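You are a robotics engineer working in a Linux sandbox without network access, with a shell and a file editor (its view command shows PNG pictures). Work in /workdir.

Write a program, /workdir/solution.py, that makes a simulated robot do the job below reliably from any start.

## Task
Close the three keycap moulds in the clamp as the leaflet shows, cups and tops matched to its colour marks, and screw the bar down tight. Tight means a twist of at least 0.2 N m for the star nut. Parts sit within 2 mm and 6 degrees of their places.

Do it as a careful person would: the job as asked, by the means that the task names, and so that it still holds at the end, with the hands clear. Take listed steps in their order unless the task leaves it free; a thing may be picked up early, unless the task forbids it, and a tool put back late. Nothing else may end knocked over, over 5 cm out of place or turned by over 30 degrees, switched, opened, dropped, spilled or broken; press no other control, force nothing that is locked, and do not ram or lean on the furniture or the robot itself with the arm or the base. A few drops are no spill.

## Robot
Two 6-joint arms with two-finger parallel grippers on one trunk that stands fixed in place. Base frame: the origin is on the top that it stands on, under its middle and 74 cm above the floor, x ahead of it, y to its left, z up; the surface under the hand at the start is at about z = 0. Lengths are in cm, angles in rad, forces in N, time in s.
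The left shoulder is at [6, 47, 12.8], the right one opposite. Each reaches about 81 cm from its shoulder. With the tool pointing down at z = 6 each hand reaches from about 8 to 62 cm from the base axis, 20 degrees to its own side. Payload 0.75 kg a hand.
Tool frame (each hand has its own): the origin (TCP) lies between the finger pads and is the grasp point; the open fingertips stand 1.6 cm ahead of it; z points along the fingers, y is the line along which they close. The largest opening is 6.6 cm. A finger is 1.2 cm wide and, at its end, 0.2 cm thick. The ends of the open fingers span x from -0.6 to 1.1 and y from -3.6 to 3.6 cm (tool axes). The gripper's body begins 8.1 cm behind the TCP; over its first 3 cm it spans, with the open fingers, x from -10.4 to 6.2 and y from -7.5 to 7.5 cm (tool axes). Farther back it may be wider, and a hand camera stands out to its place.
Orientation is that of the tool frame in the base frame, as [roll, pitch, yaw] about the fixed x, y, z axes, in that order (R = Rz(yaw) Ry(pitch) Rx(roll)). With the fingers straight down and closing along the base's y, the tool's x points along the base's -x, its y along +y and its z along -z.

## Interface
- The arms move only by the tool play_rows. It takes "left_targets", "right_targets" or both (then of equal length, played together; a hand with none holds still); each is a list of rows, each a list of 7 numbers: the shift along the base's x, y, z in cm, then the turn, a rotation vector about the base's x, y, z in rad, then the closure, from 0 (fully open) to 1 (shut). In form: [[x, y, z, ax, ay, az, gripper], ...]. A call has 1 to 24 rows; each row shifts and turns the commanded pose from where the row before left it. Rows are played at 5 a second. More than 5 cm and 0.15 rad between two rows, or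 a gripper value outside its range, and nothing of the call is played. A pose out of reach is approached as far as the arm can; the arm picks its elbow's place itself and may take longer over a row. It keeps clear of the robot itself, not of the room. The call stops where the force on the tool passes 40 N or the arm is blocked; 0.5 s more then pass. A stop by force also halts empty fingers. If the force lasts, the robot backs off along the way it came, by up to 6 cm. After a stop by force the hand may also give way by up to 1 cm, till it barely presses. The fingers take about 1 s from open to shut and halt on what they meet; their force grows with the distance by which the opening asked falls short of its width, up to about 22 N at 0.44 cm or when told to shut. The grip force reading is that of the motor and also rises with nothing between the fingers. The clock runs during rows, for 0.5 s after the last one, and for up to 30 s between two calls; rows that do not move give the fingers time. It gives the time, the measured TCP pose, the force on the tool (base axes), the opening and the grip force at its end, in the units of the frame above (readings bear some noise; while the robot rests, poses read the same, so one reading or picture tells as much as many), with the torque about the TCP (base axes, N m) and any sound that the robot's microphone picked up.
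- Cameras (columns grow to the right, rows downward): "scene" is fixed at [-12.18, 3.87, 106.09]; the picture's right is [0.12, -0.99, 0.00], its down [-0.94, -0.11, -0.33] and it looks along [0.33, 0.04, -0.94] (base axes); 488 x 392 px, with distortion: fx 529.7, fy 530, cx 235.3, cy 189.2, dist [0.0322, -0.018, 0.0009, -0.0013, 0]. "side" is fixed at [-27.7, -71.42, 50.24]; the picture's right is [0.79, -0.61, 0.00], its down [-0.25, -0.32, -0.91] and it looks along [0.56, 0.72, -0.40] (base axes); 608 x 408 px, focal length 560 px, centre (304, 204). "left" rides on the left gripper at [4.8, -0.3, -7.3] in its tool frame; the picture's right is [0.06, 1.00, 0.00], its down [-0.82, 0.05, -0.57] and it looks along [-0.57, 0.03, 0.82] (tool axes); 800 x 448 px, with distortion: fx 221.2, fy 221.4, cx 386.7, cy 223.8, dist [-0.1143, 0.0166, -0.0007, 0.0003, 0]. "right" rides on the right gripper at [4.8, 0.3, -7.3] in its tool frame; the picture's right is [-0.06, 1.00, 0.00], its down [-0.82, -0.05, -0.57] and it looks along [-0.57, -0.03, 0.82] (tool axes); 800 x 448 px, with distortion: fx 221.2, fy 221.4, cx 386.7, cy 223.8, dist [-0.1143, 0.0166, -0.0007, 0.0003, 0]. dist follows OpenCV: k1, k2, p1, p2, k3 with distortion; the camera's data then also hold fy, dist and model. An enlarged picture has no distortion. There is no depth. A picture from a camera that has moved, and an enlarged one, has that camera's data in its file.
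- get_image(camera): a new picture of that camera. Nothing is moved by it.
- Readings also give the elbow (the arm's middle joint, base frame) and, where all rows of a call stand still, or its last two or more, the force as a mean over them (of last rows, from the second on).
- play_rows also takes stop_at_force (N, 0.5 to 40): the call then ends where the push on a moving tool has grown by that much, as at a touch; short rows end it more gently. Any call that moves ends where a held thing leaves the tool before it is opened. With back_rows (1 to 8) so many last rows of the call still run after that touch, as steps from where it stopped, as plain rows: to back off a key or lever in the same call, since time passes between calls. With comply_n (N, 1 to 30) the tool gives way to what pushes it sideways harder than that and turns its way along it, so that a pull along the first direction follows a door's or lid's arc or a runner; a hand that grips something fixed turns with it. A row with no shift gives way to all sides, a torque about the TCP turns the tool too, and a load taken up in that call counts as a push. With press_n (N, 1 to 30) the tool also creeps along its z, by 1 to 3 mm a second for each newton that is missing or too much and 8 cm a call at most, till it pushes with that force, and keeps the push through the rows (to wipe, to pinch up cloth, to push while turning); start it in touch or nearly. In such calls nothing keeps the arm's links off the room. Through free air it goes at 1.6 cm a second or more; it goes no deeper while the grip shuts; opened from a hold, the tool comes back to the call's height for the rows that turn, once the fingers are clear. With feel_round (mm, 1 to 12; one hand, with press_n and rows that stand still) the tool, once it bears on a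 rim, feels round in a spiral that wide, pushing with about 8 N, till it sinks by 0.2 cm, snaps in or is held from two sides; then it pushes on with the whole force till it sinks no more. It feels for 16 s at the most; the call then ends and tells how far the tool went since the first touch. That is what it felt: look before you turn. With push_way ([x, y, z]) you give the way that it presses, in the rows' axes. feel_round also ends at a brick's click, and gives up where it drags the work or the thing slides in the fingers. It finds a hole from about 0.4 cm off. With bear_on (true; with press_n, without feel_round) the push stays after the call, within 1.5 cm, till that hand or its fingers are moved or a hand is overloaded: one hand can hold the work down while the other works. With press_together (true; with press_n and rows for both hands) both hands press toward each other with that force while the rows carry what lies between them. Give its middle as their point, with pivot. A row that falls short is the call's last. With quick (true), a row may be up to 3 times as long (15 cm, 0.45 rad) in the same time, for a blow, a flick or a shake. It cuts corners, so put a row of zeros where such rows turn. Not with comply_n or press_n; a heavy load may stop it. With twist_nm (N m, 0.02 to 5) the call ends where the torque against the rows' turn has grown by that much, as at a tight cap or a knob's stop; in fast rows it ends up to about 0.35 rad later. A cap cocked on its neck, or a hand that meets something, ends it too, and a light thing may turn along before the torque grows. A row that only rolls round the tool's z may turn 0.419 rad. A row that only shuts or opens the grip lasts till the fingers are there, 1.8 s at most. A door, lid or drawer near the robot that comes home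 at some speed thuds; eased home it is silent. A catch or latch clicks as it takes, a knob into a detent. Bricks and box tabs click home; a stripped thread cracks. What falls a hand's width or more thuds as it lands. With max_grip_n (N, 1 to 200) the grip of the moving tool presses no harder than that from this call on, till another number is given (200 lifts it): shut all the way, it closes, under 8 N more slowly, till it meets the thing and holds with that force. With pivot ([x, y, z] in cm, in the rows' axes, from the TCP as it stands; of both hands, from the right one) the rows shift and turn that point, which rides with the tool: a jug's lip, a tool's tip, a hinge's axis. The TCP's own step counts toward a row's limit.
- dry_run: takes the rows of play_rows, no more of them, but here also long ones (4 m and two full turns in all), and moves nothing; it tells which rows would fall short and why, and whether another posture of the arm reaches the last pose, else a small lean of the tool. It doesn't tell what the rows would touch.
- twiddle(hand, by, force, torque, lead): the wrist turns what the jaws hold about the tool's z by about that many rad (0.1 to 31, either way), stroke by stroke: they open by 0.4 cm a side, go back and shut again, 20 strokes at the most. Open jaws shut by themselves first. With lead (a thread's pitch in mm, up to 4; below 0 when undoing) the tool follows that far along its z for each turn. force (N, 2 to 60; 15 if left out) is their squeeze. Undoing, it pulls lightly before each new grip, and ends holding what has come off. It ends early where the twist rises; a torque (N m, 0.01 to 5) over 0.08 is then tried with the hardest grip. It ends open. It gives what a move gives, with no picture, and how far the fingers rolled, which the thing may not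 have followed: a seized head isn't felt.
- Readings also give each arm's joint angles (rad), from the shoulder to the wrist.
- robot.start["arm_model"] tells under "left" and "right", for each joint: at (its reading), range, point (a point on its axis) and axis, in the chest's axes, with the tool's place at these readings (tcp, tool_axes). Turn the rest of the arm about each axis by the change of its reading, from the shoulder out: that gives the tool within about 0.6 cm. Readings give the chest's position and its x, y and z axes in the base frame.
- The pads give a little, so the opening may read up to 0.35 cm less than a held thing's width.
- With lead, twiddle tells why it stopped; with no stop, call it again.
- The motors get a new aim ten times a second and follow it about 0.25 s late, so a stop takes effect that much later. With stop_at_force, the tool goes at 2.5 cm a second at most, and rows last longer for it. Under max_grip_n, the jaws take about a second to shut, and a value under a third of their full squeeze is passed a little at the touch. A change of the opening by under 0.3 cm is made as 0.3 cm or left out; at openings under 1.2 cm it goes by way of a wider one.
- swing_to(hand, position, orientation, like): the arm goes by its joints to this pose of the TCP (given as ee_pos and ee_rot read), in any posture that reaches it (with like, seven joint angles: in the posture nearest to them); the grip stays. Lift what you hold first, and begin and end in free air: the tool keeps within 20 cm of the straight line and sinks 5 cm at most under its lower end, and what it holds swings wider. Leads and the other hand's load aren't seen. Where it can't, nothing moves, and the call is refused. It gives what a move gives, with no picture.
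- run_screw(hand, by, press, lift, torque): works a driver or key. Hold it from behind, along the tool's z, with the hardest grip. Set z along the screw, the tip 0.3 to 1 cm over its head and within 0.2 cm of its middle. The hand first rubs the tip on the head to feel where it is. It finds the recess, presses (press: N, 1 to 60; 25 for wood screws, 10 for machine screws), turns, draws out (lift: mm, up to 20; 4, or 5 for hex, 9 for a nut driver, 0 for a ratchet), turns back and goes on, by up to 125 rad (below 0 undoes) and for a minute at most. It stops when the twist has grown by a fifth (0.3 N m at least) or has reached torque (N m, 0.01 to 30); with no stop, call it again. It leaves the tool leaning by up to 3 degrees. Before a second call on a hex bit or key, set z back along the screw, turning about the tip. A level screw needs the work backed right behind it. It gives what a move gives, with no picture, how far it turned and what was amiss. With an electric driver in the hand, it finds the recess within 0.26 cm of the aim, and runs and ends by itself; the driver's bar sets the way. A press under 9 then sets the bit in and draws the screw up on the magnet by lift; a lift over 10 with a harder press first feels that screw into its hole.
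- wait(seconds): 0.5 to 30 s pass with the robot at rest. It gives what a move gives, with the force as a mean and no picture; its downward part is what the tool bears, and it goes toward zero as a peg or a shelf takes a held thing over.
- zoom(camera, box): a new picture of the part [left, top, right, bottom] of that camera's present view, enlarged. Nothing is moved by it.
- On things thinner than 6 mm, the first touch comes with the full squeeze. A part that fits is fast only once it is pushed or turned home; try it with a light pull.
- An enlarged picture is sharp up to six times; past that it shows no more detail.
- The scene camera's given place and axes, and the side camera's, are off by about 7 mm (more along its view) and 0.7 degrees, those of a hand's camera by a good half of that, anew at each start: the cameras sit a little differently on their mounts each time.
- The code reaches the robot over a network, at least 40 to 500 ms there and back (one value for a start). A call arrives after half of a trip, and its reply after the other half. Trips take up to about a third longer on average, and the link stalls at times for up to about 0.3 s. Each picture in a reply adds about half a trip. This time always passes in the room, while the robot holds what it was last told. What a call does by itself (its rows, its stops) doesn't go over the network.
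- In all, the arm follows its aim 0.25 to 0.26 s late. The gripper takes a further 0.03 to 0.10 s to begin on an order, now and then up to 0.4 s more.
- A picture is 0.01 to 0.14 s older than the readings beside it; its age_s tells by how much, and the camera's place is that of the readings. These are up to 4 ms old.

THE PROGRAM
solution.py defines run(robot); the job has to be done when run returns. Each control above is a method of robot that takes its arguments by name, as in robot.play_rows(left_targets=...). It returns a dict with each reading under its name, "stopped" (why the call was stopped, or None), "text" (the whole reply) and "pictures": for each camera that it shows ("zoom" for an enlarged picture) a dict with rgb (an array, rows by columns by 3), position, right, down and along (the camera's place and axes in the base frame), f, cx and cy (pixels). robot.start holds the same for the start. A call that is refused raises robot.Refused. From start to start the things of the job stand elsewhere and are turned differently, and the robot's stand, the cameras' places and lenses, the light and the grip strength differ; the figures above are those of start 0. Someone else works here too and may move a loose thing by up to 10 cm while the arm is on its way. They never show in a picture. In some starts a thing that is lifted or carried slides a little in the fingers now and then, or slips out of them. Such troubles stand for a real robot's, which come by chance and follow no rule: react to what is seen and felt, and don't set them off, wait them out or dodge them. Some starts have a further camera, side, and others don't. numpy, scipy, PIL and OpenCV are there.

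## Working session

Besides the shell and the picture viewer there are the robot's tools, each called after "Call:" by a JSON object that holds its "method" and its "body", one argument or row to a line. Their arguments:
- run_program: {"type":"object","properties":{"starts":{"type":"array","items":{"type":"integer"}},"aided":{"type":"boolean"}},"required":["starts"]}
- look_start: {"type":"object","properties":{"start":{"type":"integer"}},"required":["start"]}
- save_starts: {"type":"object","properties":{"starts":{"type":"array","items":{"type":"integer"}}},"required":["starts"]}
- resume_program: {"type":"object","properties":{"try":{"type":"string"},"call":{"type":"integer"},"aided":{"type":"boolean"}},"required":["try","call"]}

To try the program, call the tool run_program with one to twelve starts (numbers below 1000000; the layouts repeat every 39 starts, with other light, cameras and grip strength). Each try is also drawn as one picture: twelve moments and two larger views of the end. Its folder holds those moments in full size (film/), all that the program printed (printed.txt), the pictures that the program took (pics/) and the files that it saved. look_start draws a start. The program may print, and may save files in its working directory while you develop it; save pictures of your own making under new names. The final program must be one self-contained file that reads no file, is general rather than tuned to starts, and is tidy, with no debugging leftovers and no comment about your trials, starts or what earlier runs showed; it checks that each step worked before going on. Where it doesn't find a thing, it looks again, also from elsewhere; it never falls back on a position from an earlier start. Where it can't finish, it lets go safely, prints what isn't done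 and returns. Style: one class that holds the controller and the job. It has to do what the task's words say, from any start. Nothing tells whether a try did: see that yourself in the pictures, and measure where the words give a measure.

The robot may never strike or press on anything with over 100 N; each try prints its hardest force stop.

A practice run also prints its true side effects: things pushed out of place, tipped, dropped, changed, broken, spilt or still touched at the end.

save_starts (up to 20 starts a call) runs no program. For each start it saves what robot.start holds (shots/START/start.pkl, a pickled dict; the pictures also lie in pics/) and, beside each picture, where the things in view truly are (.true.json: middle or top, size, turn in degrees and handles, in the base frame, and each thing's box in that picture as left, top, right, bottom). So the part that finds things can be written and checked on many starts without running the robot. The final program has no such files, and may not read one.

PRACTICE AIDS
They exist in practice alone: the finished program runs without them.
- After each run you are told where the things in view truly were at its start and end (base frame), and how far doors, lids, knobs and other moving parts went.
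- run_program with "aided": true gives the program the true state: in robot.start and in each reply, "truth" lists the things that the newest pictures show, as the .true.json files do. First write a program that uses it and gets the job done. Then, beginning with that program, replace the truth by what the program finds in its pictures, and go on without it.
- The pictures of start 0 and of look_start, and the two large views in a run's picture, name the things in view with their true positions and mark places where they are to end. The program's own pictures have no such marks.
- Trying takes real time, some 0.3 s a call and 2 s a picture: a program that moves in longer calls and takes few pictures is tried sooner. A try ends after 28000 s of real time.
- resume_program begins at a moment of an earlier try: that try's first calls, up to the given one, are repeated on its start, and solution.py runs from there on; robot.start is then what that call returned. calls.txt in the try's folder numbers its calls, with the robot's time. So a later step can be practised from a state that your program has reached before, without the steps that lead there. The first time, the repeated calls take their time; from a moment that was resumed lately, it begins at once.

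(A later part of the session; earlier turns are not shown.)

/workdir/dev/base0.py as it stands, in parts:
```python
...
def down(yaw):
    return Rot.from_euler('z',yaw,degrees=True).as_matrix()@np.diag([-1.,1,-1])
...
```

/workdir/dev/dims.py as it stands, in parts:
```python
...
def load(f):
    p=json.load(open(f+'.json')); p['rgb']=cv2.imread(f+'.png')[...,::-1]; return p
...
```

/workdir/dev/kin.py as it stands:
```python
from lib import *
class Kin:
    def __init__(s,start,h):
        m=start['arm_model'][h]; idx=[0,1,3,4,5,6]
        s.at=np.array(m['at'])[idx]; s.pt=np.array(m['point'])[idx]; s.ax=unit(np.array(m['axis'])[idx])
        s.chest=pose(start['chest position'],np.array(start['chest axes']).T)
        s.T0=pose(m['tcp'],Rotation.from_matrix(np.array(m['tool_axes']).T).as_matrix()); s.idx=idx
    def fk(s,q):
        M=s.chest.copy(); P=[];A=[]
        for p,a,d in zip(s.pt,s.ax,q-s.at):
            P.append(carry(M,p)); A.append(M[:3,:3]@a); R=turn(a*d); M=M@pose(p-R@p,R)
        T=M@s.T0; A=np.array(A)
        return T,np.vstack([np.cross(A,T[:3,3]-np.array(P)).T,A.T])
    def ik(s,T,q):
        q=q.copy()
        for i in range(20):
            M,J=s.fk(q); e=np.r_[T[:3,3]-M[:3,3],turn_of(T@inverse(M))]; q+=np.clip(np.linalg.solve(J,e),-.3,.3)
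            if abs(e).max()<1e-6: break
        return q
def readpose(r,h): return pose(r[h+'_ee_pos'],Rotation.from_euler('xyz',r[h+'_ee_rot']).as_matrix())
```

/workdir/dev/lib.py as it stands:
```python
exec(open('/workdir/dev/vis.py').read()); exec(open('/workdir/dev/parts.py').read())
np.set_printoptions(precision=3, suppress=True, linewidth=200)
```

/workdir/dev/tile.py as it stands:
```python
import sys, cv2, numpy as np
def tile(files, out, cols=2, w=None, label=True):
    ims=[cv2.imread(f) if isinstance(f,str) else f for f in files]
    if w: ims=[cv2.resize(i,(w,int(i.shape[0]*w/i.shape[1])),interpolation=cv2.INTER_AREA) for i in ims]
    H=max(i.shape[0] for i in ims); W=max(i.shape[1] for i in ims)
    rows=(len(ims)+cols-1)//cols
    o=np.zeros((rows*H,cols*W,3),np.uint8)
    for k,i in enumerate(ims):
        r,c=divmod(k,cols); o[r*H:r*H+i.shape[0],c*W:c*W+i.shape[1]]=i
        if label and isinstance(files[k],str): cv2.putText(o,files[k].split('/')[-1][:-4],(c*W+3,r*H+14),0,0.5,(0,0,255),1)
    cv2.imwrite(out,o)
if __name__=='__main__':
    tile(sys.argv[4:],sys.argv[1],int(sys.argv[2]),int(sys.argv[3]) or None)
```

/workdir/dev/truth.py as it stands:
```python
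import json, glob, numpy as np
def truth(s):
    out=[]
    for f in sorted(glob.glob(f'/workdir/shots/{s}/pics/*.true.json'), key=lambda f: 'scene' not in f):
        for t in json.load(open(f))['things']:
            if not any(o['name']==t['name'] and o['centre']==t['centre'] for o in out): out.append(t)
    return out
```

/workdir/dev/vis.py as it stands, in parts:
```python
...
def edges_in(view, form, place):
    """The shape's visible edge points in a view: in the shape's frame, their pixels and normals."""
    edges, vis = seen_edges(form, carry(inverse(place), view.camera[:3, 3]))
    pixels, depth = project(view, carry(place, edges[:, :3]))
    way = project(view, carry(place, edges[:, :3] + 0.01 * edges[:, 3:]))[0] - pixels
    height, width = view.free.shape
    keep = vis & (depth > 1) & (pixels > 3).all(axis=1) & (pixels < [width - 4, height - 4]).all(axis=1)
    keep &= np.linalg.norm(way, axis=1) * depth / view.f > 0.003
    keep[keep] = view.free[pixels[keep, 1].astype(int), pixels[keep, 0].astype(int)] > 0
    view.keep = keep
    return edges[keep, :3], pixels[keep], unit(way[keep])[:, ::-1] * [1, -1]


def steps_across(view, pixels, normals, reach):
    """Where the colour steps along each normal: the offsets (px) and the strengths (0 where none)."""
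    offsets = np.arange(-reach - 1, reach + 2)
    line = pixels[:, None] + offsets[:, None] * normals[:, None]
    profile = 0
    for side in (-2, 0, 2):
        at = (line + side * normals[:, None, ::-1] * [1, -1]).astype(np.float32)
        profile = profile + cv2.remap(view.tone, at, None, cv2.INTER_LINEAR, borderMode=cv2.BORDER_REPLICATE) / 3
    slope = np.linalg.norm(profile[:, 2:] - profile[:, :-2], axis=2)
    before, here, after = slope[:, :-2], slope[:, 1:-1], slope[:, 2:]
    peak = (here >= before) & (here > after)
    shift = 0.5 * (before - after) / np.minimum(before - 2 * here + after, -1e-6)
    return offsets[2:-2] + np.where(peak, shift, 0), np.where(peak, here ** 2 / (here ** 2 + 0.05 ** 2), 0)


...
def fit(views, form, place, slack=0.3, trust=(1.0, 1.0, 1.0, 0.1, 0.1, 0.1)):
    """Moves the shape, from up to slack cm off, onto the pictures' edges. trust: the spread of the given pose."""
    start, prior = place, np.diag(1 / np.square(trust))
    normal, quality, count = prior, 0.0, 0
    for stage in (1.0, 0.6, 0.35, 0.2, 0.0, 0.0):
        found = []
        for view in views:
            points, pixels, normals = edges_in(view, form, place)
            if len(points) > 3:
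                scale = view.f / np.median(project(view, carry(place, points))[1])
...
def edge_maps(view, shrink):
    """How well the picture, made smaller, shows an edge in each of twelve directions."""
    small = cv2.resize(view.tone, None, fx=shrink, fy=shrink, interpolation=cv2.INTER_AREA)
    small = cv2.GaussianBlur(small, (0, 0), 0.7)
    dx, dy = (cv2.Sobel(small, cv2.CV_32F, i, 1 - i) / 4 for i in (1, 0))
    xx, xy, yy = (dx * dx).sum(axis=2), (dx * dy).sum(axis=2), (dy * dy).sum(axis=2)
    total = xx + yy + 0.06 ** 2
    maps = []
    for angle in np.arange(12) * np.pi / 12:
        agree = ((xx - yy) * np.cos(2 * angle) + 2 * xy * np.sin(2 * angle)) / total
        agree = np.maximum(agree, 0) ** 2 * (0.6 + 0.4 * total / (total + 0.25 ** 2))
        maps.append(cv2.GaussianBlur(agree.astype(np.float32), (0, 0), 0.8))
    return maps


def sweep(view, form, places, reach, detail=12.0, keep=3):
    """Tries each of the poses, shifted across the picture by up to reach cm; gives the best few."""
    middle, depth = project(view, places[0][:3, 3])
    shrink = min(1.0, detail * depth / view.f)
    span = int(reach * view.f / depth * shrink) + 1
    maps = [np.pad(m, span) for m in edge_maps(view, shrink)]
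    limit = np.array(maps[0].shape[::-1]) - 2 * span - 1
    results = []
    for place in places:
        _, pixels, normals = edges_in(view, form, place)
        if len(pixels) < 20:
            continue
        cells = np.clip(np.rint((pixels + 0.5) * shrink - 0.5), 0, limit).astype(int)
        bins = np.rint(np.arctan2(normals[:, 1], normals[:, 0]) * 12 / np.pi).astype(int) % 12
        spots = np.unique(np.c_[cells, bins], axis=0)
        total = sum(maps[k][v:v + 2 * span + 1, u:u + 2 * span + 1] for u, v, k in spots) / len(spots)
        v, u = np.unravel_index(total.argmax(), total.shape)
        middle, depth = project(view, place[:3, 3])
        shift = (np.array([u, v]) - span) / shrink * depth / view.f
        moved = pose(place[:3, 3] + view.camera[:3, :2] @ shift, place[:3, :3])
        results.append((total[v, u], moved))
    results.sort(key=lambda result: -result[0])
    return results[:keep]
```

```bash
cd /workdir/dev; python3 - <<'E'
from kin import *
import pickle
log=pickle.load(open('../runs/009_start0/j.pkl','rb'))
for j in range(6):
    L=[l for l in log if l[0]==f'ramp{j}']
    c=np.array([l[1][-1][j] for l in L]); m=np.array([l[3][j] for l in L])
    print(j,np.rint((m-m[0])*1000).astype(int).tolist()); print('  cmd',np.rint((c-m[0])*1000).astype(int).tolist()[::4])
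E
```

```text
0 [0, 0, 0, 0, 0, 0, 0, 1, 3, 7, 7, 8, 8, 8, 8, 8, 8, 8, 8, 8, 8, 8, 8, 8, 8, 8, 8, 8, 8, 7, 5, 5, 3, 3, 3, 3, 0, 0, 0, -4, -5, -5, -5, -5, -5, -5, -5, -5, -5, -5, -5, -5, -5, -5, -5, -5]
  cmd [-5, -1, 3, 7, 9, 5, 1, -3, -7, -11, -15, -17, -13, -9]
1 [0, 0, 0, 0, 4, 4, 4, 4, 4, 4, 5, 5, 9, 9, 9, 11, 11, 11, 11, 11, 11, 11, 11, 11, 11, 11, 11, 12, 12, 12, 12, 12, 11, 11, 11, 11, 11, 11, 11, 11, 11, 11, 11, 11, 11, 11, 11, 11, 11, 11, 11, 11, 11, 11, 11, 11]
  cmd [5, 9, 13, 17, 19, 15, 11, 7, 3, -1, -5, -7, -3, 1]
2 [0, 0, 0, 0, 0, 0, 5, 7, 7, 7, 7, 7, 7, 11, 11, 14, 14, 14, 14, 14, 14, 14, 14, 9, 9, 9, 9, 7, 5, 5, 5, 5, 4, 4, -3, -3, -3, -3, -3, -3, -3, -3, -3, -3, -3, -3, -3, -3, -3, -3, -3, -3, -3, -3, 5, 5]
  cmd [-7, -3, 1, 5, 7, 3, -1, -5, -9, -13, -17, -19, -15, -11]
3 [0, 0, 1, 1, 1, 1, 1, 1, 1, 1, 1, 1, 8, 8, 8, 8, 8, 8, 8, 8, 8, 8, 8, 7, 7, 7, 7, 7, 7, 7, 7, -2, -2, -2, -2, -2, -2, -2, -2, -2, -2, -9, -11, -11, -11, -11, -11, -11, -7, -7, -7, -7, -7, -7, -7, -7]
  cmd [12, 16, 20, 24, 26, 22, 18, 14, 10, 6, 2, 0, 4, 8]
4 [0, 0, -1, -3, -3, 2, 4, 4, 4, 4, 4, 2, 6, 6, 6, 6, 6, 6, 6, 6, 6, 6, 7, 0, 0, 0, 0, 0, 0, -1, -1, -1, -1, -1, -6, -6, -6, -3, -8, -8, -8, -8, -12, -12, -12, -12, -12, -12, -15, -15, -15, -15, -3, -3, -3, -5]
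  cmd [-1, 3, 7, 11, 13, 9, 5, 1, -3, -7, -11, -13, -9, -5]
5 [0, 0, 0, 0, 0, 0, 0, 0, 7, 7, 7, 7, 7, 7, 7, 7, 7, 7, 7, 7, 7, 7, 7, 7, 7, 7, 7, 7, 7, 7, 7, 7, 7, 7, 7, 7, -4, -4, -4, -4, -4, -4, -4, -4, -5, -5, -5, -5, -5, -5, -5, -5, -5, -5, -5, -5]
  cmd [-5, -1, 3, 7, 9, 5, 1, -3, -7, -11, -15, -17, -13, -9]
```

```bash
mkdir -p /workdir/src /workdir/dev/old && cd /workdir && cp dev/vis.py dev/parts.py dev/lib.py dev/old/ && cat > src/a_geometry.py <<'E'
"""Closes three keycap moulds in their clamp and screws the pressure bar down.

Lengths are in cm, angles in rad. Poses are 4 x 4 matrices. Every part is known by its shape,
which is laid onto the edges in the cameras' pictures.
"""
from itertools import combinations, permutations, product
from types import SimpleNamespace as Record

import cv2
import numpy as np
from scipy.spatial import ConvexHull
from scipy.spatial.transform import Rotation


# ---------------------------------------------------------------- poses

def pose(position=(0, 0, 0), rotation=None):
    matrix = np.eye(4)
    matrix[:3, 3] = position
    if rotation is not None:
        matrix[:3, :3] = rotation
    return matrix


def turn(vector):
    return Rotation.from_rotvec(vector).as_matrix()


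def turn_of(matrix):
    return Rotation.from_matrix(matrix[:3, :3]).as_rotvec()


def upright(x=0.0, y=0.0, z=0.0, yaw=0.0):
    cos, sin = np.cos(yaw), np.sin(yaw)
    return np.array([[cos, -sin, 0, x], [sin, cos, 0, y], [0, 0, 1, z], [0, 0, 0, 1]])


def inverse(matrix):
    back = matrix[:3, :3].T
    return pose(-back @ matrix[:3, 3], back)


def carry(matrix, points):
    return np.asarray(points, float) @ matrix[:3, :3].T + matrix[:3, 3]


def yaw_of(matrix):
    return np.arctan2(matrix[1, 0] - matrix[0, 1], matrix[0, 0] + matrix[1, 1])


def tilt_of(matrix):
    return np.arccos(np.clip(matrix[2, 2], -1, 1))


def wrap(angle, period=2 * np.pi):
    return (angle + period / 2) % period - period / 2


def length(vector):
    return float(np.linalg.norm(vector))


def unit(vectors):
    return vectors / np.maximum(np.linalg.norm(vectors, axis=-1, keepdims=True), 1e-9)


def difference(goal, now):
    """The shift and the turn that lead from one pose to another."""
    return np.r_[goal[:3, 3] - now[:3, 3], turn_of(goal @ inverse(now))]


def advanced(matrix, step):
    return pose(matrix[:3, 3] + step[:3], turn(step[3:6]) @ matrix[:3, :3])


def raised(matrix, height):
    return upright(z=height) @ matrix


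# ---------------------------------------------------------------- convex solids, as rows of planes

def hull(corners):
    return np.unique(ConvexHull(corners).equations.round(4), axis=0)


def block(x, y, z):
    return hull(list(product(x, y, z)))


def placed(solids, matrix, grown=0.0):
    back = inverse(matrix)
    return [planes @ back - [0, 0, 0, grown] for planes in solids]


def distance_to(planes, points):
    return (points @ planes[:, :3].T + planes[:, 3]).max(axis=1)


def hidden_by(planes, eye, points):
    """Which of the points the solid hides from the eye."""
    start = planes[:, :3] @ eye + planes[:, 3]
    fall = start - (points @ planes[:, :3].T + planes[:, 3])
    share = start / np.where(abs(fall) < 1e-9, 1e-9, fall)
    enters = np.where(fall >= 0, share, 0).max(axis=1, initial=0)
    leaves = np.where(fall < 0, share, 1).min(axis=1, initial=1)
    return enters < leaves


# ---------------------------------------------------------------- shapes

def loft(levels, at=(0.0, 0.0), corner=0.0, lobes=None, cut=False):
    """A solid (or a cut) through levels of (z, half x, half y); with lobes it is round or a star."""
    return Record(levels=np.array(levels, float), at=np.array(at, float), corner=corner, lobes=lobes, cut=cut)


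def outline(piece, level):
    z, half_x, half_y = level
    if piece.lobes is not None:
        angle = np.linspace(0, 2 * np.pi, 72 if piece.lobes else 20, endpoint=False)
        radius = half_x + piece.lobes * np.cos(6 * angle)
        flat = np.c_[radius * np.cos(angle), radius * np.sin(angle)]
    else:
        quarter = np.array([[half_x, half_y - piece.corner], [half_x - piece.corner, half_y]])
        half = np.vstack([quarter, quarter[::-1] * [-1, 1]])
        flat = np.vstack([half, -half])[::1 if piece.corner else 2]
    return np.c_[flat + piece.at, np.full(len(flat), z)]


def along(start, end, spacing):
    """Points on a straight edge, kept off its ends, each with the edge's direction."""
    start, end = np.array(start, float), np.array(end, float)
    count = int(length(end - start) / spacing)
    share = (np.arange(count)[:, None] + 1) / (count + 1)
    return np.hstack([start + share * (end - start), np.tile(unit(end - start), (count, 1))])


def shape(pieces, spacing, marks=()):
    """The edges and the outer solids of a thing that is made of lofts, with the edges of marks on it."""
    edges, solids = list(marks), []
    for piece in pieces:
        rings = [outline(piece, level) for level in piece.levels]
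        for ring in rings:
            if piece.lobes is None:
                edges += [along(ring[i - 1], ring[i], spacing) for i in range(len(ring))]
            else:
                edges.append(np.hstack([ring, unit(np.roll(ring, -1, axis=0) - np.roll(ring, 1, axis=0))]))
        if piece.lobes is None:
            edges += [along(a, b, spacing) for lower, upper in zip(rings, rings[1:]) for a, b in zip(lower, upper)]
        if len(rings) > 1 and not piece.cut:
            solids.append(hull(np.vstack(rings)[::6 if piece.lobes else 1]))
    return Record(pieces=[p for p in pieces if len(p.levels) > 1], edges=np.vstack(edges), solids=solids)


def inside(form, points):
    solid = np.zeros(len(points), bool)
    for piece in form.pieces:
        skin = 0.012 if piece.cut else -0.012
        z = piece.levels[:, 0]
        near = np.flatnonzero((points[:, 2] > z[0] - skin) & (points[:, 2] < z[-1] + skin))
        x, y = (points[near, :2] - piece.at).T
        half_x = np.interp(points[near, 2], z, piece.levels[:, 1]) + skin
        if piece.lobes is None:
            half_y = np.interp(points[near, 2], z, piece.levels[:, 2]) + skin
            x, y = abs(x), abs(y)
            hit = (x < half_x) & (y < half_y) & (x + y < half_x + half_y - piece.corner)
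        else:
            hit = np.hypot(x, y) < half_x + piece.lobes * np.cos(6 * np.arctan2(y, x))
        solid[near[hit]] = not piece.cut
    return solid


RAY = np.r_[np.arange(0.03, 0.4, 0.05), np.arange(0.4, 3.2, 0.14), np.arange(3.2, 9.0, 0.3)]


def seen_edges(form, eye):
    """The edge points that can be seen from eye (both in the shape's frame), with the flanks of round posts."""
    edges = [form.edges]
    for piece in form.pieces:
        if piece.lobes == 0 and not piece.cut:
            towards = unit(eye[:2] - piece.at)
            (foot, radius, _), (head, _, _) = piece.levels[:2]
            for side in (radius, -radius):
                flank = piece.at + side * np.array([-towards[1], towards[0]])
                edges.append(along((*flank, foot), (*flank, head), 0.1))
    edges = np.vstack(edges)
    rays = edges[:, None, :3] + RAY[:, None] * unit(eye - edges[:, :3])[:, None]
    return edges[~inside(form, rays.reshape(-1, 3)).reshape(len(edges), -1).any(axis=1)]


E
cat > src/b_parts.py <<'E'
# ---------------------------------------------------------------- the parts and the hand

POCKETS = (-6.0, 0.0, 6.0)
STUDS = (-10.2, 10.2)


def squares(*levels):
    return [(z, half, half) for z, half in levels]


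def cross_mark(reach, half, z):
    corners = [(reach, -half), (reach, half), (half, half), (half, reach)]
    return [along(*carry(upright(z=z, yaw=quarter * np.pi / 2), [(*a, 0), (*b, 0)]), 0.035)
            for quarter in range(4) for a, b in zip(corners, corners[1:])]


def clamp_pieces():
    pieces = [loft([(0, 11.5, 3.5), (1.2, 11.5, 3.5)])]
    for x in POCKETS:
        pieces += [loft([(0.62, 1.865, 2.46), (1.2, 1.865, 2.46)], (x, 0), cut=True), loft([(0.62, 1.3, 1.9)], (x, 0)),
                   loft([(1.2, 1.6, 0.3)], (x, 3)), loft([(1.2, 1.6, 0.3)], (x, -3))]
    return pieces + [loft(squares((1.2, 0.3), (6.75, 0.3), (7.0, 0.22)), (x, 0), lobes=0) for x in STUDS]


SHAPES = {
    'clamp': shape(clamp_pieces(), 0.25),
    'cup': shape([loft([(0.12, 1.8, 2.4), (2.15, 1.8, 2.4), (2.2, 1.75, 2.35)], corner=0.1),
                  loft(squares((1.89, 1.24), (2.2, 1.24)), corner=0.1, cut=True),
                  loft(squares((0.8, 0.747), (1.89, 0.94)), corner=0.1, cut=True)]
                 + [loft(squares((2.2, 0.3), (2.5, 0.3), (2.8, 0.176)), (0, y), lobes=0) for y in (1.84, -1.84)], 0.15),
    'core': shape([loft(squares((0, 0.6), (0.78, 0.74)), corner=0.08),
                   loft(squares((0.78, 1.2), (1.0, 1.2)), corner=0.07),
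                   loft(squares((1.0, 0.65), (2.15, 0.65), (2.3, 0.52)), corner=0.07)],
                  0.12, cross_mark(0.19, 0.057, 2.305)),
    'top': shape([loft([(0, 1.8, 2.4), (1.6, 1.8, 2.4)]), loft(squares((0, 0.72), (1.6, 0.71)), cut=True)]
                 + [loft(squares((0, 0.337), (1.6, 0.337)), (0, y), lobes=0, cut=True) for y in (1.84, -1.84)], 0.15),
    'bar': shape([loft([(0, 11.3, 1.5), (1, 11.3, 1.5)])]
                 + [loft(squares((0, 0.37), (1, 0.37)), (x, 0), lobes=0, cut=True) for x in STUDS], 0.25),
    'nut': shape([loft(squares((0.03, 1.3), (1.22, 1.3), (1.3, 1.25)), lobes=0.111),
                  loft(squares((0, 0.335), (1.3, 0.335)), lobes=0, cut=True)], 0.15),
}

WIDEST = 6.6
TIP = 1.6


def finger_corner(gap, side, height, near, outer):
    """A corner of a finger's cross-section, so high above its tip; near is the camera's side."""
    x = 0.843 + 0.191 * height if near else -0.157 - 0.351 * height
    y = 0.18 + 0.452 * height if outer else 0.098 * height
    return x, side * (gap / 2 + y), TIP - height


def finger_outline(gap):
    edges = []
    for side in (1, -1):
        for a, b in (((0, 0, 0), (0, 1, 0)), ((0, 1, 0), (0, 1, 1)), ((0, 0, 0), (3.5, 0, 0)), ((0, 1, 1), (3.5, 1, 1))):
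            edges.append(along(finger_corner(gap, side, *a), finger_corner(gap, side, *b), 0.06 if b[0] == 0 else 0.15))
    return shape([], 0, edges)


def finger_solids(gap):
    solids = []
    for side in (1, -1):
        corners = [finger_corner(gap, side, *key) for key in product((0, 6.5), (0, 1), (0, 1))]
        solids.append(hull(corners + [(x, y, -8.1) for x, y, _ in corners[4:]]))
    return solids


HAND_BODY = [block((-2.5, 2.5), (-7.5, 7.5), (-11.5, -8.1)), block((2, 7), (-2.6, 2.6), (-12, -6.6)),
             block((-13, -2), (-3, 3), (-17, -9)), block((-4.5, 4.5), (-4.5, 4.5), (-24, -11))]


E
cat > src/c_pictures.py <<'E'
# ---------------------------------------------------------------- laying shapes onto pictures

def camera_of(picture):
    axes = np.array([picture['right'], picture['down'], picture['along']]).T
    return pose(picture['position'], Rotation.from_matrix(axes).as_matrix())


def view_of(picture):
    """A picture without distortion, with its camera's pose and the solids that stand in the way."""
    rgb = np.asarray(picture['rgb'], np.float32)
    return Record(rgb=rgb, tone=np.log(cv2.GaussianBlur(rgb, (0, 0), 0.8) + 20), f=picture['f'],
                  centre=np.array([picture['cx'], picture['cy']]) - 0.5, camera=camera_of(picture), solids=[])


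def project(view, points):
    local = carry(inverse(view.camera), points)
    depth = np.maximum(local[..., 2:], 0.05)
    return view.f * local[..., :2] / depth + view.centre, depth[..., 0]


def in_sight(view, points):
    pixels, depth = project(view, points)
    keep = (depth > 1) & (pixels > 3).all(axis=1) & (pixels < np.array(view.rgb.shape[1::-1]) - 4).all(axis=1)
    for planes in view.solids:
        keep[keep] = ~hidden_by(planes, view.camera[:3, 3], points[keep])
    return keep


def edges_in(view, form, place):
    """The shape's visible edge points in a view: in the shape's frame, their pixels and normals."""
    edges = seen_edges(form, carry(inverse(place), view.camera[:3, 3]))
    edges = edges[in_sight(view, carry(place, edges[:, :3]))]
    pixels, depth = project(view, carry(place, edges[:, :3]))
    way = project(view, carry(place, edges[:, :3] + 0.01 * edges[:, 3:]))[0] - pixels
    keep = np.linalg.norm(way, axis=1) * depth / view.f > 0.003
    return edges[keep, :3], pixels[keep], unit(way[keep])[:, ::-1] * [1, -1]


def steps_across(view, pixels, normals, reach):
    """Where the colour steps along each normal: the offsets (px) and the strengths (0 where none)."""
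    offsets = np.arange(-reach - 1, reach + 2)
    line = pixels[:, None] + offsets[:, None] * normals[:, None]
    profile = 0
    for side in (-2, 0, 2):
        at = (line + side * normals[:, None, ::-1] * [1, -1]).astype(np.float32)
        profile = profile + cv2.remap(view.tone, at, None, cv2.INTER_LINEAR, borderMode=cv2.BORDER_REPLICATE) / 3
    slope = np.linalg.norm(profile[:, 2:] - profile[:, :-2], axis=2)
    before, here, after = slope[:, :-2], slope[:, 1:-1], slope[:, 2:]
    peak = (here >= before) & (here > after)
    shift = 0.5 * (before - after) / np.minimum(before - 2 * here + after, -1e-6)
    return offsets[2:-2] + np.where(peak, shift, 0), np.where(peak, here ** 2 / (here ** 2 + 0.05 ** 2), 0)


def pick_steps(offsets, strengths, expected, width):
    score = strengths * np.exp(-0.5 * ((offsets - expected[:, None]) / width) ** 2)
    rows, best = np.arange(len(score)), score.argmax(axis=1)
    return offsets[rows, best], strengths[rows, best], score[rows, best]


def fit(views, form, place, slack=0.3, trust=(1.0, 1.0, 1.0, 0.04, 0.04, 0.2)):
    """Moves the shape, from up to slack cm off, onto the pictures' edges. trust: the spread of the given pose."""
    start, prior = place, np.diag(1 / np.square(trust))
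    normal, quality, count = prior, 0.0, 0
    for stage in (1.0, 0.6, 0.35, 0.2, 0.0, 0.0):
        found = []
        for view in views:
            points, pixels, normals = edges_in(view, form, place)
            if len(points) > 3:
                scale = view.f / np.median(project(view, carry(place, points))[1])
                width = max(stage * slack * scale, 1.3)
                found.append((view, points, pixels, normals, width,
                              *steps_across(view, pixels, normals, int(2 * width) + 3)))
        if not found:
            return Record(place=start, quality=0.0, count=0, spread=np.array(trust))
        for _ in range(4):
            normal, pull, scores = prior.copy(), prior @ difference(start, place), []
            for view, points, pixels, normals, width, offsets, strengths in found:
                world = carry(place, points)
                now, depth = project(view, world)
                expected = ((now - pixels) * normals).sum(axis=1)
                offset, strength, score = pick_steps(offsets, strengths, expected, width)
                miss = offset - expected
                weight = strength / (1 + (miss / (0.6 * width)) ** 2) ** 2 / (2.0 * width) ** 2
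                tip = -((now - view.centre) * normals).sum(axis=1)
                slope = np.c_[view.f * normals, tip] / depth[:, None] @ view.camera[:3, :3].T
                rows = np.hstack([slope, np.cross(world - place[:3, 3], slope)])
                normal += rows.T @ (rows * weight[:, None])
                pull += rows.T @ (weight * miss)
                scores.append(score)
            place = advanced(place, np.linalg.solve(normal, pull))
            quality, count = np.concatenate(scores).mean(), sum(map(len, scores))
    return Record(place=place, quality=quality, count=count, spread=np.sqrt(np.diag(np.linalg.inv(normal))))


def edge_maps(tone, shrink):
    """How well the picture, made smaller, shows an edge in each of twelve directions."""
    small = cv2.resize(tone, None, fx=shrink, fy=shrink, interpolation=cv2.INTER_AREA)
    small = cv2.GaussianBlur(small, (0, 0), 0.7)
    dx, dy = (cv2.Sobel(small, cv2.CV_32F, i, 1 - i) / 4 for i in (1, 0))
    xx, xy, yy = (dx * dx).sum(axis=2), (dx * dy).sum(axis=2), (dy * dy).sum(axis=2)
    total = xx + yy + 0.06 ** 2
    maps = []
    for angle in np.arange(12) * np.pi / 12:
        agree = ((xx - yy) * np.cos(2 * angle) + 2 * xy * np.sin(2 * angle)) / total
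        agree = np.maximum(agree, 0) ** 2 * (0.6 + 0.4 * total / (total + 0.25 ** 2))
        maps.append(cv2.GaussianBlur(agree.astype(np.float32), (0, 0), 0.8))
    return maps


def sweep(view, form, places, reach, detail=12.0, keep=3):
    """Tries each of the poses, shifted across the picture by up to reach cm; gives the best few."""
    depth = project(view, places[0][:3, 3])[1]
    shrink = min(1.0, detail * depth / view.f)
    span = int(reach * view.f / depth * shrink) + 1
    maps = [np.pad(m, span) for m in edge_maps(view.tone, shrink)]
    limit = np.array(maps[0].shape[::-1]) - 2 * span - 1
    results = []
    for place in places:
        _, pixels, normals = edges_in(view, form, place)
        if len(pixels) < 20:
            continue
        cells = np.clip(np.rint((pixels + 0.5) * shrink - 0.5), 0, limit).astype(int)
        bins = np.rint(np.arctan2(normals[:, 1], normals[:, 0]) * 12 / np.pi).astype(int) % 12
        spots = np.unique(np.c_[cells, bins], axis=0)
        total = sum(maps[k][v:v + 2 * span + 1, u:u + 2 * span + 1] for u, v, k in spots) / len(spots)
        v, u = np.unravel_index(total.argmax(), total.shape)
        shift = (np.array([u, v]) - span) / shrink * project(view, place[:3, 3])[1] / view.f
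        results.append((total[v, u], pose(place[:3, 3] + view.camera[:3, :2] @ shift, place[:3, :3])))
    results.sort(key=lambda result: -result[0])
    return [place for _, place in results[:keep]]


def search(view, form, places, reach, trust=(1.0, 1.0, 1.0, 0.04, 0.04, 0.2), keep=3):
    """The best fit of the shape near any of the poses."""
    starts = sweep(view, form, places, reach, keep=keep) or places[:1]
    return max((fit([view], form, place, 0.2, trust) for place in starts), key=lambda result: result.quality)


E
cat > dev/lib.py <<'E'
import glob as _g
for _f in sorted(_g.glob('/workdir/src/[a-z]_*.py')): exec(compile(open(_f).read(),_f,'exec'))
np.set_printoptions(precision=3, suppress=True, linewidth=200)
E
cat > dev/draw.py <<'E'
from lib import *
def overlay(view, items, scale=1, r=8):
    im=np.ascontiguousarray(view.rgb.astype(np.uint8)[...,::-1])
    if scale!=1: im=cv2.resize(im,None,fx=scale,fy=scale,interpolation=cv2.INTER_CUBIC)
    for form,place in items:
        pts,px,nm=edges_in(view,form,place)
        if len(px)==0: continue
        off,st=steps_across(view,px,nm,5)
        o,s,sc=pick_steps(off,st,np.zeros(len(px)),1.3)
        for p,q in zip(px,sc):
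            c=(0,255,0) if q>0.4 else (0,0,255)
            cv2.circle(im,tuple(np.rint(((p+0.5)*scale-0.5)*8).astype(int)),r,c,-1,cv2.LINE_AA,3)
    return im
E
rm dev/vis.py dev/parts.py; mv dev/an*.py dev/dims.py dev/dim_* dev/o_*.png dev/sheet* dev/old/
cat > dev/t_mount.py <<'E'
from kin import *
from draw import overlay
from tile import tile
import pickle,time
ims=[]
for s in (1,7,9,17,20,22,25,30,33,35):
    for e in pickle.load(open(f'../runs/012_start{s}/log.pkl','rb')):
        if e['tag']!='fz': continue
        h=e['cam']; st=pickle.load(open(f'../shots/{s}/start.pkl','rb'))
        M=inverse(readpose(st,h))@camera_of(st['pictures'][h])
        v=view_of(e['pic']); v.camera=M; t=time.time()
        form=finger_outline(6.6); ax=M[:3,:3]
        places=[pose(ax@(x,y,z)) for z in sorted(np.arange(-1.6,1.7,0.2),key=abs) for x in(0,-.7,.7) for y in(0,-.7,.7)]
        r=search(v,form,places,0.45,(.6,.6,.6,.007,.007,.007))
        print(s,h,r.place[:3,3],np.degrees(turn_of(r.place)).round(2),round(r.quality,2),r.count,r.spread,round(time.time()-t,2))
        ims.append(overlay(v,[(form,r.place)],r=14))
tile(ims,'t.png',4,480)
E
cd dev; python3 t_mount.py
```

```text
1 left [ 0.708  0.03  -0.006] [ 0.23 -0.13 -0.3 ] 0.91 125 [0.008 0.013 0.019 0.005 0.005 0.003] 0.15
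1 right [ 0.044 -0.065 -0.374] [-0.   -0.14 -0.1 ] 0.95 127 [0.008 0.013 0.019 0.005 0.005 0.003] 0.15
7 left [-0.058 -0.033 -0.187] [ 0.16 -0.13  0.06] 0.94 128 [0.008 0.013 0.019 0.005 0.005 0.003] 0.15
7 right [0.006 0.074 0.712] [-0.1   0.    0.02] 0.96 133 [0.008 0.012 0.022 0.005 0.004 0.003] 0.15
9 left [ 0.703 -0.053 -0.723] [0.07 0.   0.09] 0.91 120 [0.007 0.013 0.016 0.005 0.005 0.003] 0.15
9 right [ 0.108  0.277 -0.196] [ 0.18  0.17 -0.34] 0.97 128 [0.007 0.012 0.018 0.005 0.005 0.003] 0.14
17 left [ 0.449  0.059 -0.037] [-0.2  -0.01  0.4 ] 0.93 127 [0.008 0.011 0.019 0.004 0.005 0.003] 0.14
17 right [-0.233  0.103  0.181] [ 0.01 -0.12 -0.16] 0.98 132 [0.008 0.011 0.019 0.005 0.005 0.003] 0.14
20 left [ 0.272  0.243 -0.63 ] [ 0.11 -0.08  0.01] 0.94 123 [0.007 0.011 0.016 0.004 0.005 0.003] 0.15
20 right [ 0.011 -0.363  0.06 ] [ 0.12  0.   -0.26] 0.97 128 [0.008 0.013 0.021 0.005 0.004 0.003] 0.14
22 left [ 0.261 -0.182  0.56 ] [ 0.   -0.11  0.29] 0.93 129 [0.009 0.013 0.022 0.005 0.005 0.003] 0.14
22 right [ 0.534 -0.375 -0.427] [ 0.03 -0.05 -0.11] 0.96 123 [0.007 0.011 0.018 0.005 0.005 0.003] 0.14
25 left [ 0.017  0.271 -0.305] [-0.04  0.01  0.02] 0.97 127 [0.008 0.012 0.019 0.005 0.005 0.003] 0.14
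25 right [-0.281  0.101 -0.074] [ 0.05 -0.09 -0.26] 0.98 131 [0.008 0.012 0.019 0.005 0.004 0.003] 0.14
30 left [0.188 0.393 0.36 ] [ 0.24 -0.09 -0.31] 0.93 131 [0.008 0.012 0.021 0.005 0.005 0.003] 0.14
30 right [-0.178  0.007  0.077] [ 0.17 -0.01 -0.34] 0.97 131 [0.008 0.012 0.02  0.005 0.004 0.003] 0.14
33 left [-0.268  0.235  0.436] [ 0.03 -0.08  0.02] 0.98 132 [0.008 0.012 0.02  0.005 0.005 0.003] 0.14
33 right [-0.02   0.031  0.086] [ 0.02  0.1  -0.08] 0.97 130 [0.008 0.012 0.02  0.005 0.004 0.003] 0.15
35 left [-0.236  0.045  0.558] [ 0.14 -0.13 -0.13] 0.97 132 [0.008 0.012 0.021 0.005 0.005 0.003] 0.14
35 right [-0.068  0.025 -0.344] [-0.1  -0.15  0.01] 0.96 128 [0.008 0.012 0.018 0.005 0.005 0.003] 0.14
```

```bash
cd /workdir; cat > src/d_finding.py <<'E'
# ---------------------------------------------------------------- finding things on the table

def stitched(pictures):
    """One picture out of enlarged ones from the same place."""
    f = np.median([picture['f'] for picture in pictures])
    corners = np.vstack([(np.array([[0, 0], p['rgb'].shape[1::-1]]) - [p['cx'], p['cy']]) * f / p['f'] for p in pictures])
    origin, size = corners.min(axis=0), np.ptp(corners, axis=0).astype(int)
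    total, weights = 0, 1e-9
    for picture in pictures:
        scale = f / picture['f']
        shift = -origin - (np.array([picture['cx'], picture['cy']]) - 0.5) * scale - 0.5
        height, width = picture['rgb'].shape[:2]
        weight = np.outer(np.bartlett(height + 2)[1:-1], np.bartlett(width + 2)[1:-1])[..., None] ** 2
        layer = np.dstack([picture['rgb'] * weight, weight]).astype(np.float32)
        layer = cv2.warpAffine(layer, np.c_[scale * np.eye(2), shift], tuple(map(int, size)))
        total, weights = total + layer[..., :3], weights + layer[..., 3:] * 1e0
    return dict(pictures[0], rgb=total / weights, f=f, cx=-origin[0], cy=-origin[1])
E
sed -i 's/weights = 0, 1e-9/weights = 0, 1e-15/' src/d_finding.py
cd dev; python3 - <<'E'
from lib import *
from tile import tile
import pickle
ims=[]
for s in (17,35):
    L=pickle.load(open(f'../runs/012_start{s}/log.pkl','rb'))
    p=stitched([e['pic'] for e in L if e['tag']=='tile']); print(p['rgb'].shape,p['f'])
    ims.append(p['rgb'].astype(np.uint8)[...,::-1])
    print([e['pic']['rgb'].mean().round() for e in L if e['tag']=='tile'])
tile(ims,'t.png',2,980)
E
```

```text
(1325, 1193, 3) 1798.9499999999998
[np.float64(156.0), np.float64(139.0), np.float64(145.0), np.float64(146.0), np.float64(145.0), np.float64(151.0), np.float64(144.0), np.float64(149.0), np.float64(149.0), np.float64(147.0), np.float64(146.0), np.float64(110.0)]
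(1364, 1507, 3) 1562.5
[np.float64(103.0), np.float64(107.0), np.float64(113.0), np.float64(135.0), np.float64(122.0), np.float64(131.0), np.float64(147.0), np.float64(139.0), np.float64(129.0), np.float64(128.0), np.float64(115.0), np.float64(123.0), np.float64(136.0), np.float64(106.0)]
```

View /workdir/dev/t.png

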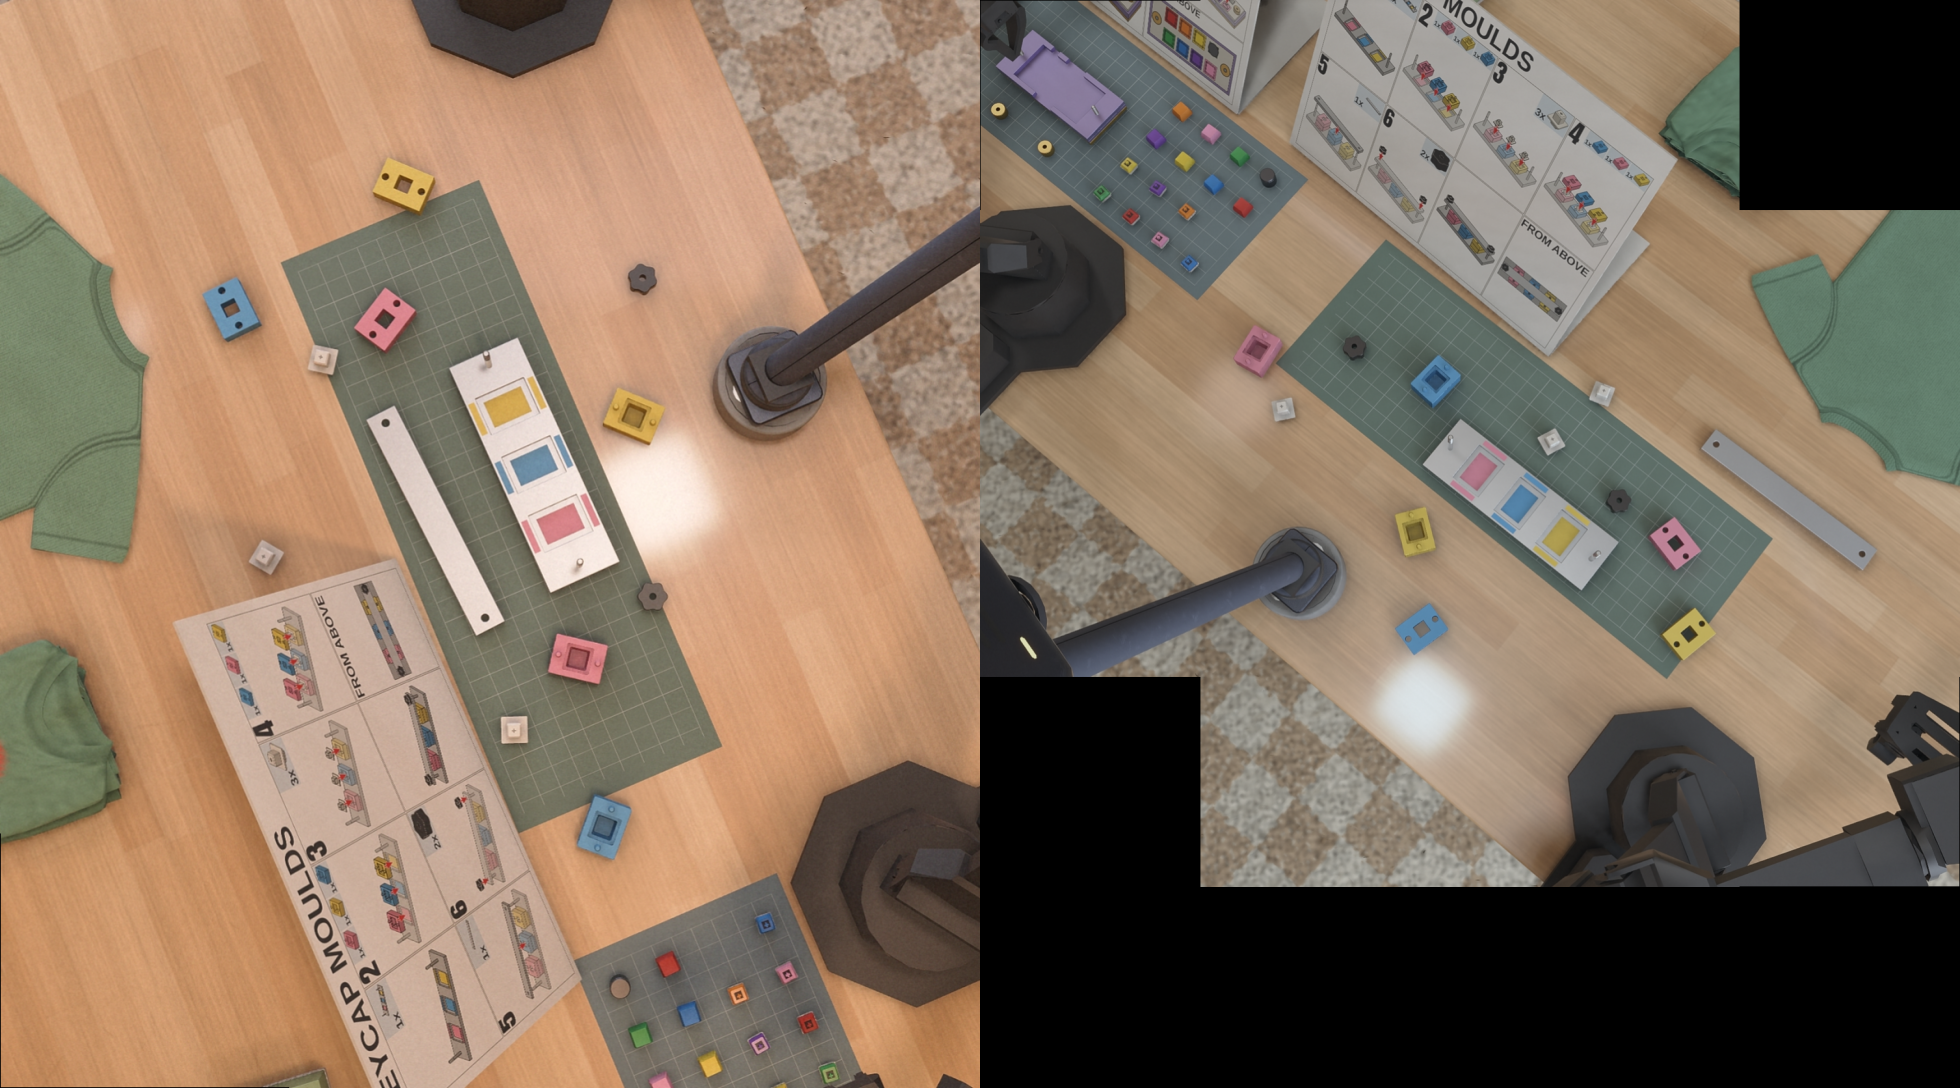

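```bash
cd /workdir/dev; python3 - <<'E'
from lib import *
from tile import tile
from truth import truth
import pickle, collections
names=collections.defaultdict(list)
for s in range(39):
    for t in truth(s): names[t['name']].append((s,t))
for n,l in names.items():
    c=np.array([t['centre'] for s,t in l]); print(n,len(l),c.min(0),c.max(0),l[0][1]['size'])
for s in range(39):
    T=truth(s); lf=[t for t in T if t['name']=='mould leaflet'][0]
    o=[(t['name'],t['centre'][:2],t['yaw']) for t in T if 'leaflet' in t['name'] and t is not lf]
    P=[t['centre'][:2] for t in T if t['name'] in('mould cup','mould top','stem core','star nut') and t['centre'][1]>36]
    print(s,lf['centre'][:2],lf['yaw'],o,P)
ims=[]
for s in (35,20,33):
    L=pickle.load(open(f'../runs/012_start{s}/log.pkl','rb'))
    v=view_of(stitched([e['pic'] for e in L if e['tag']=='tile']))
    lf=[t for t in truth(s) if t['name']=='mould leaflet'][0]
    P=upright(*lf['centre'][:2],0,np.radians(lf['yaw']))
    a,b=np.meshgrid(np.arange(-25,25,1/12),np.arange(32,-3,-1/12))
    X=carry(P,np.dstack([a,-9.65+b*np.sin(np.radians(27)),b*np.cos(np.radians(27))]))
    ims.append(cv2.remap(v.rgb,project(v,X)[0].astype(np.float32),None,1).astype(np.uint8)[...,::-1])
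tile(ims,'t.png',3)
E
```

```text
mould clamp 39 [ 17.7 -22.6   3.5] [26.7 12.6  3.5] [23.0, 7.0, 7.0]
mould cup 117 [  2.8 -22.7   1.4] [42.3 46.7  1.4] [3.6, 4.8, 2.8]
stem core 117 [  6.  -37.2   1.2] [50.1 41.   1.2] [2.4, 2.4, 2.3]
mould top 117 [  3.9 -48.    0.8] [52.1 21.1  0.8] [3.6, 4.8, 1.6]
pressure bar 39 [ 27.9 -37.5   0.5] [46.5 19.6  0.5] [22.6, 3.0, 1.0]
star nut 78 [  3.4 -34.9   0.7] [45.3 44.6  0.7] [2.8, 2.8, 1.3]
mould leaflet 36 [45.2  4.3 13.3] [54.3 34.4 13.3] [42.0, 19.3, 26.5]Traceback (most recent call last):
  File "<stdin>", line 9, in <module>
KeyError: 'size'
```

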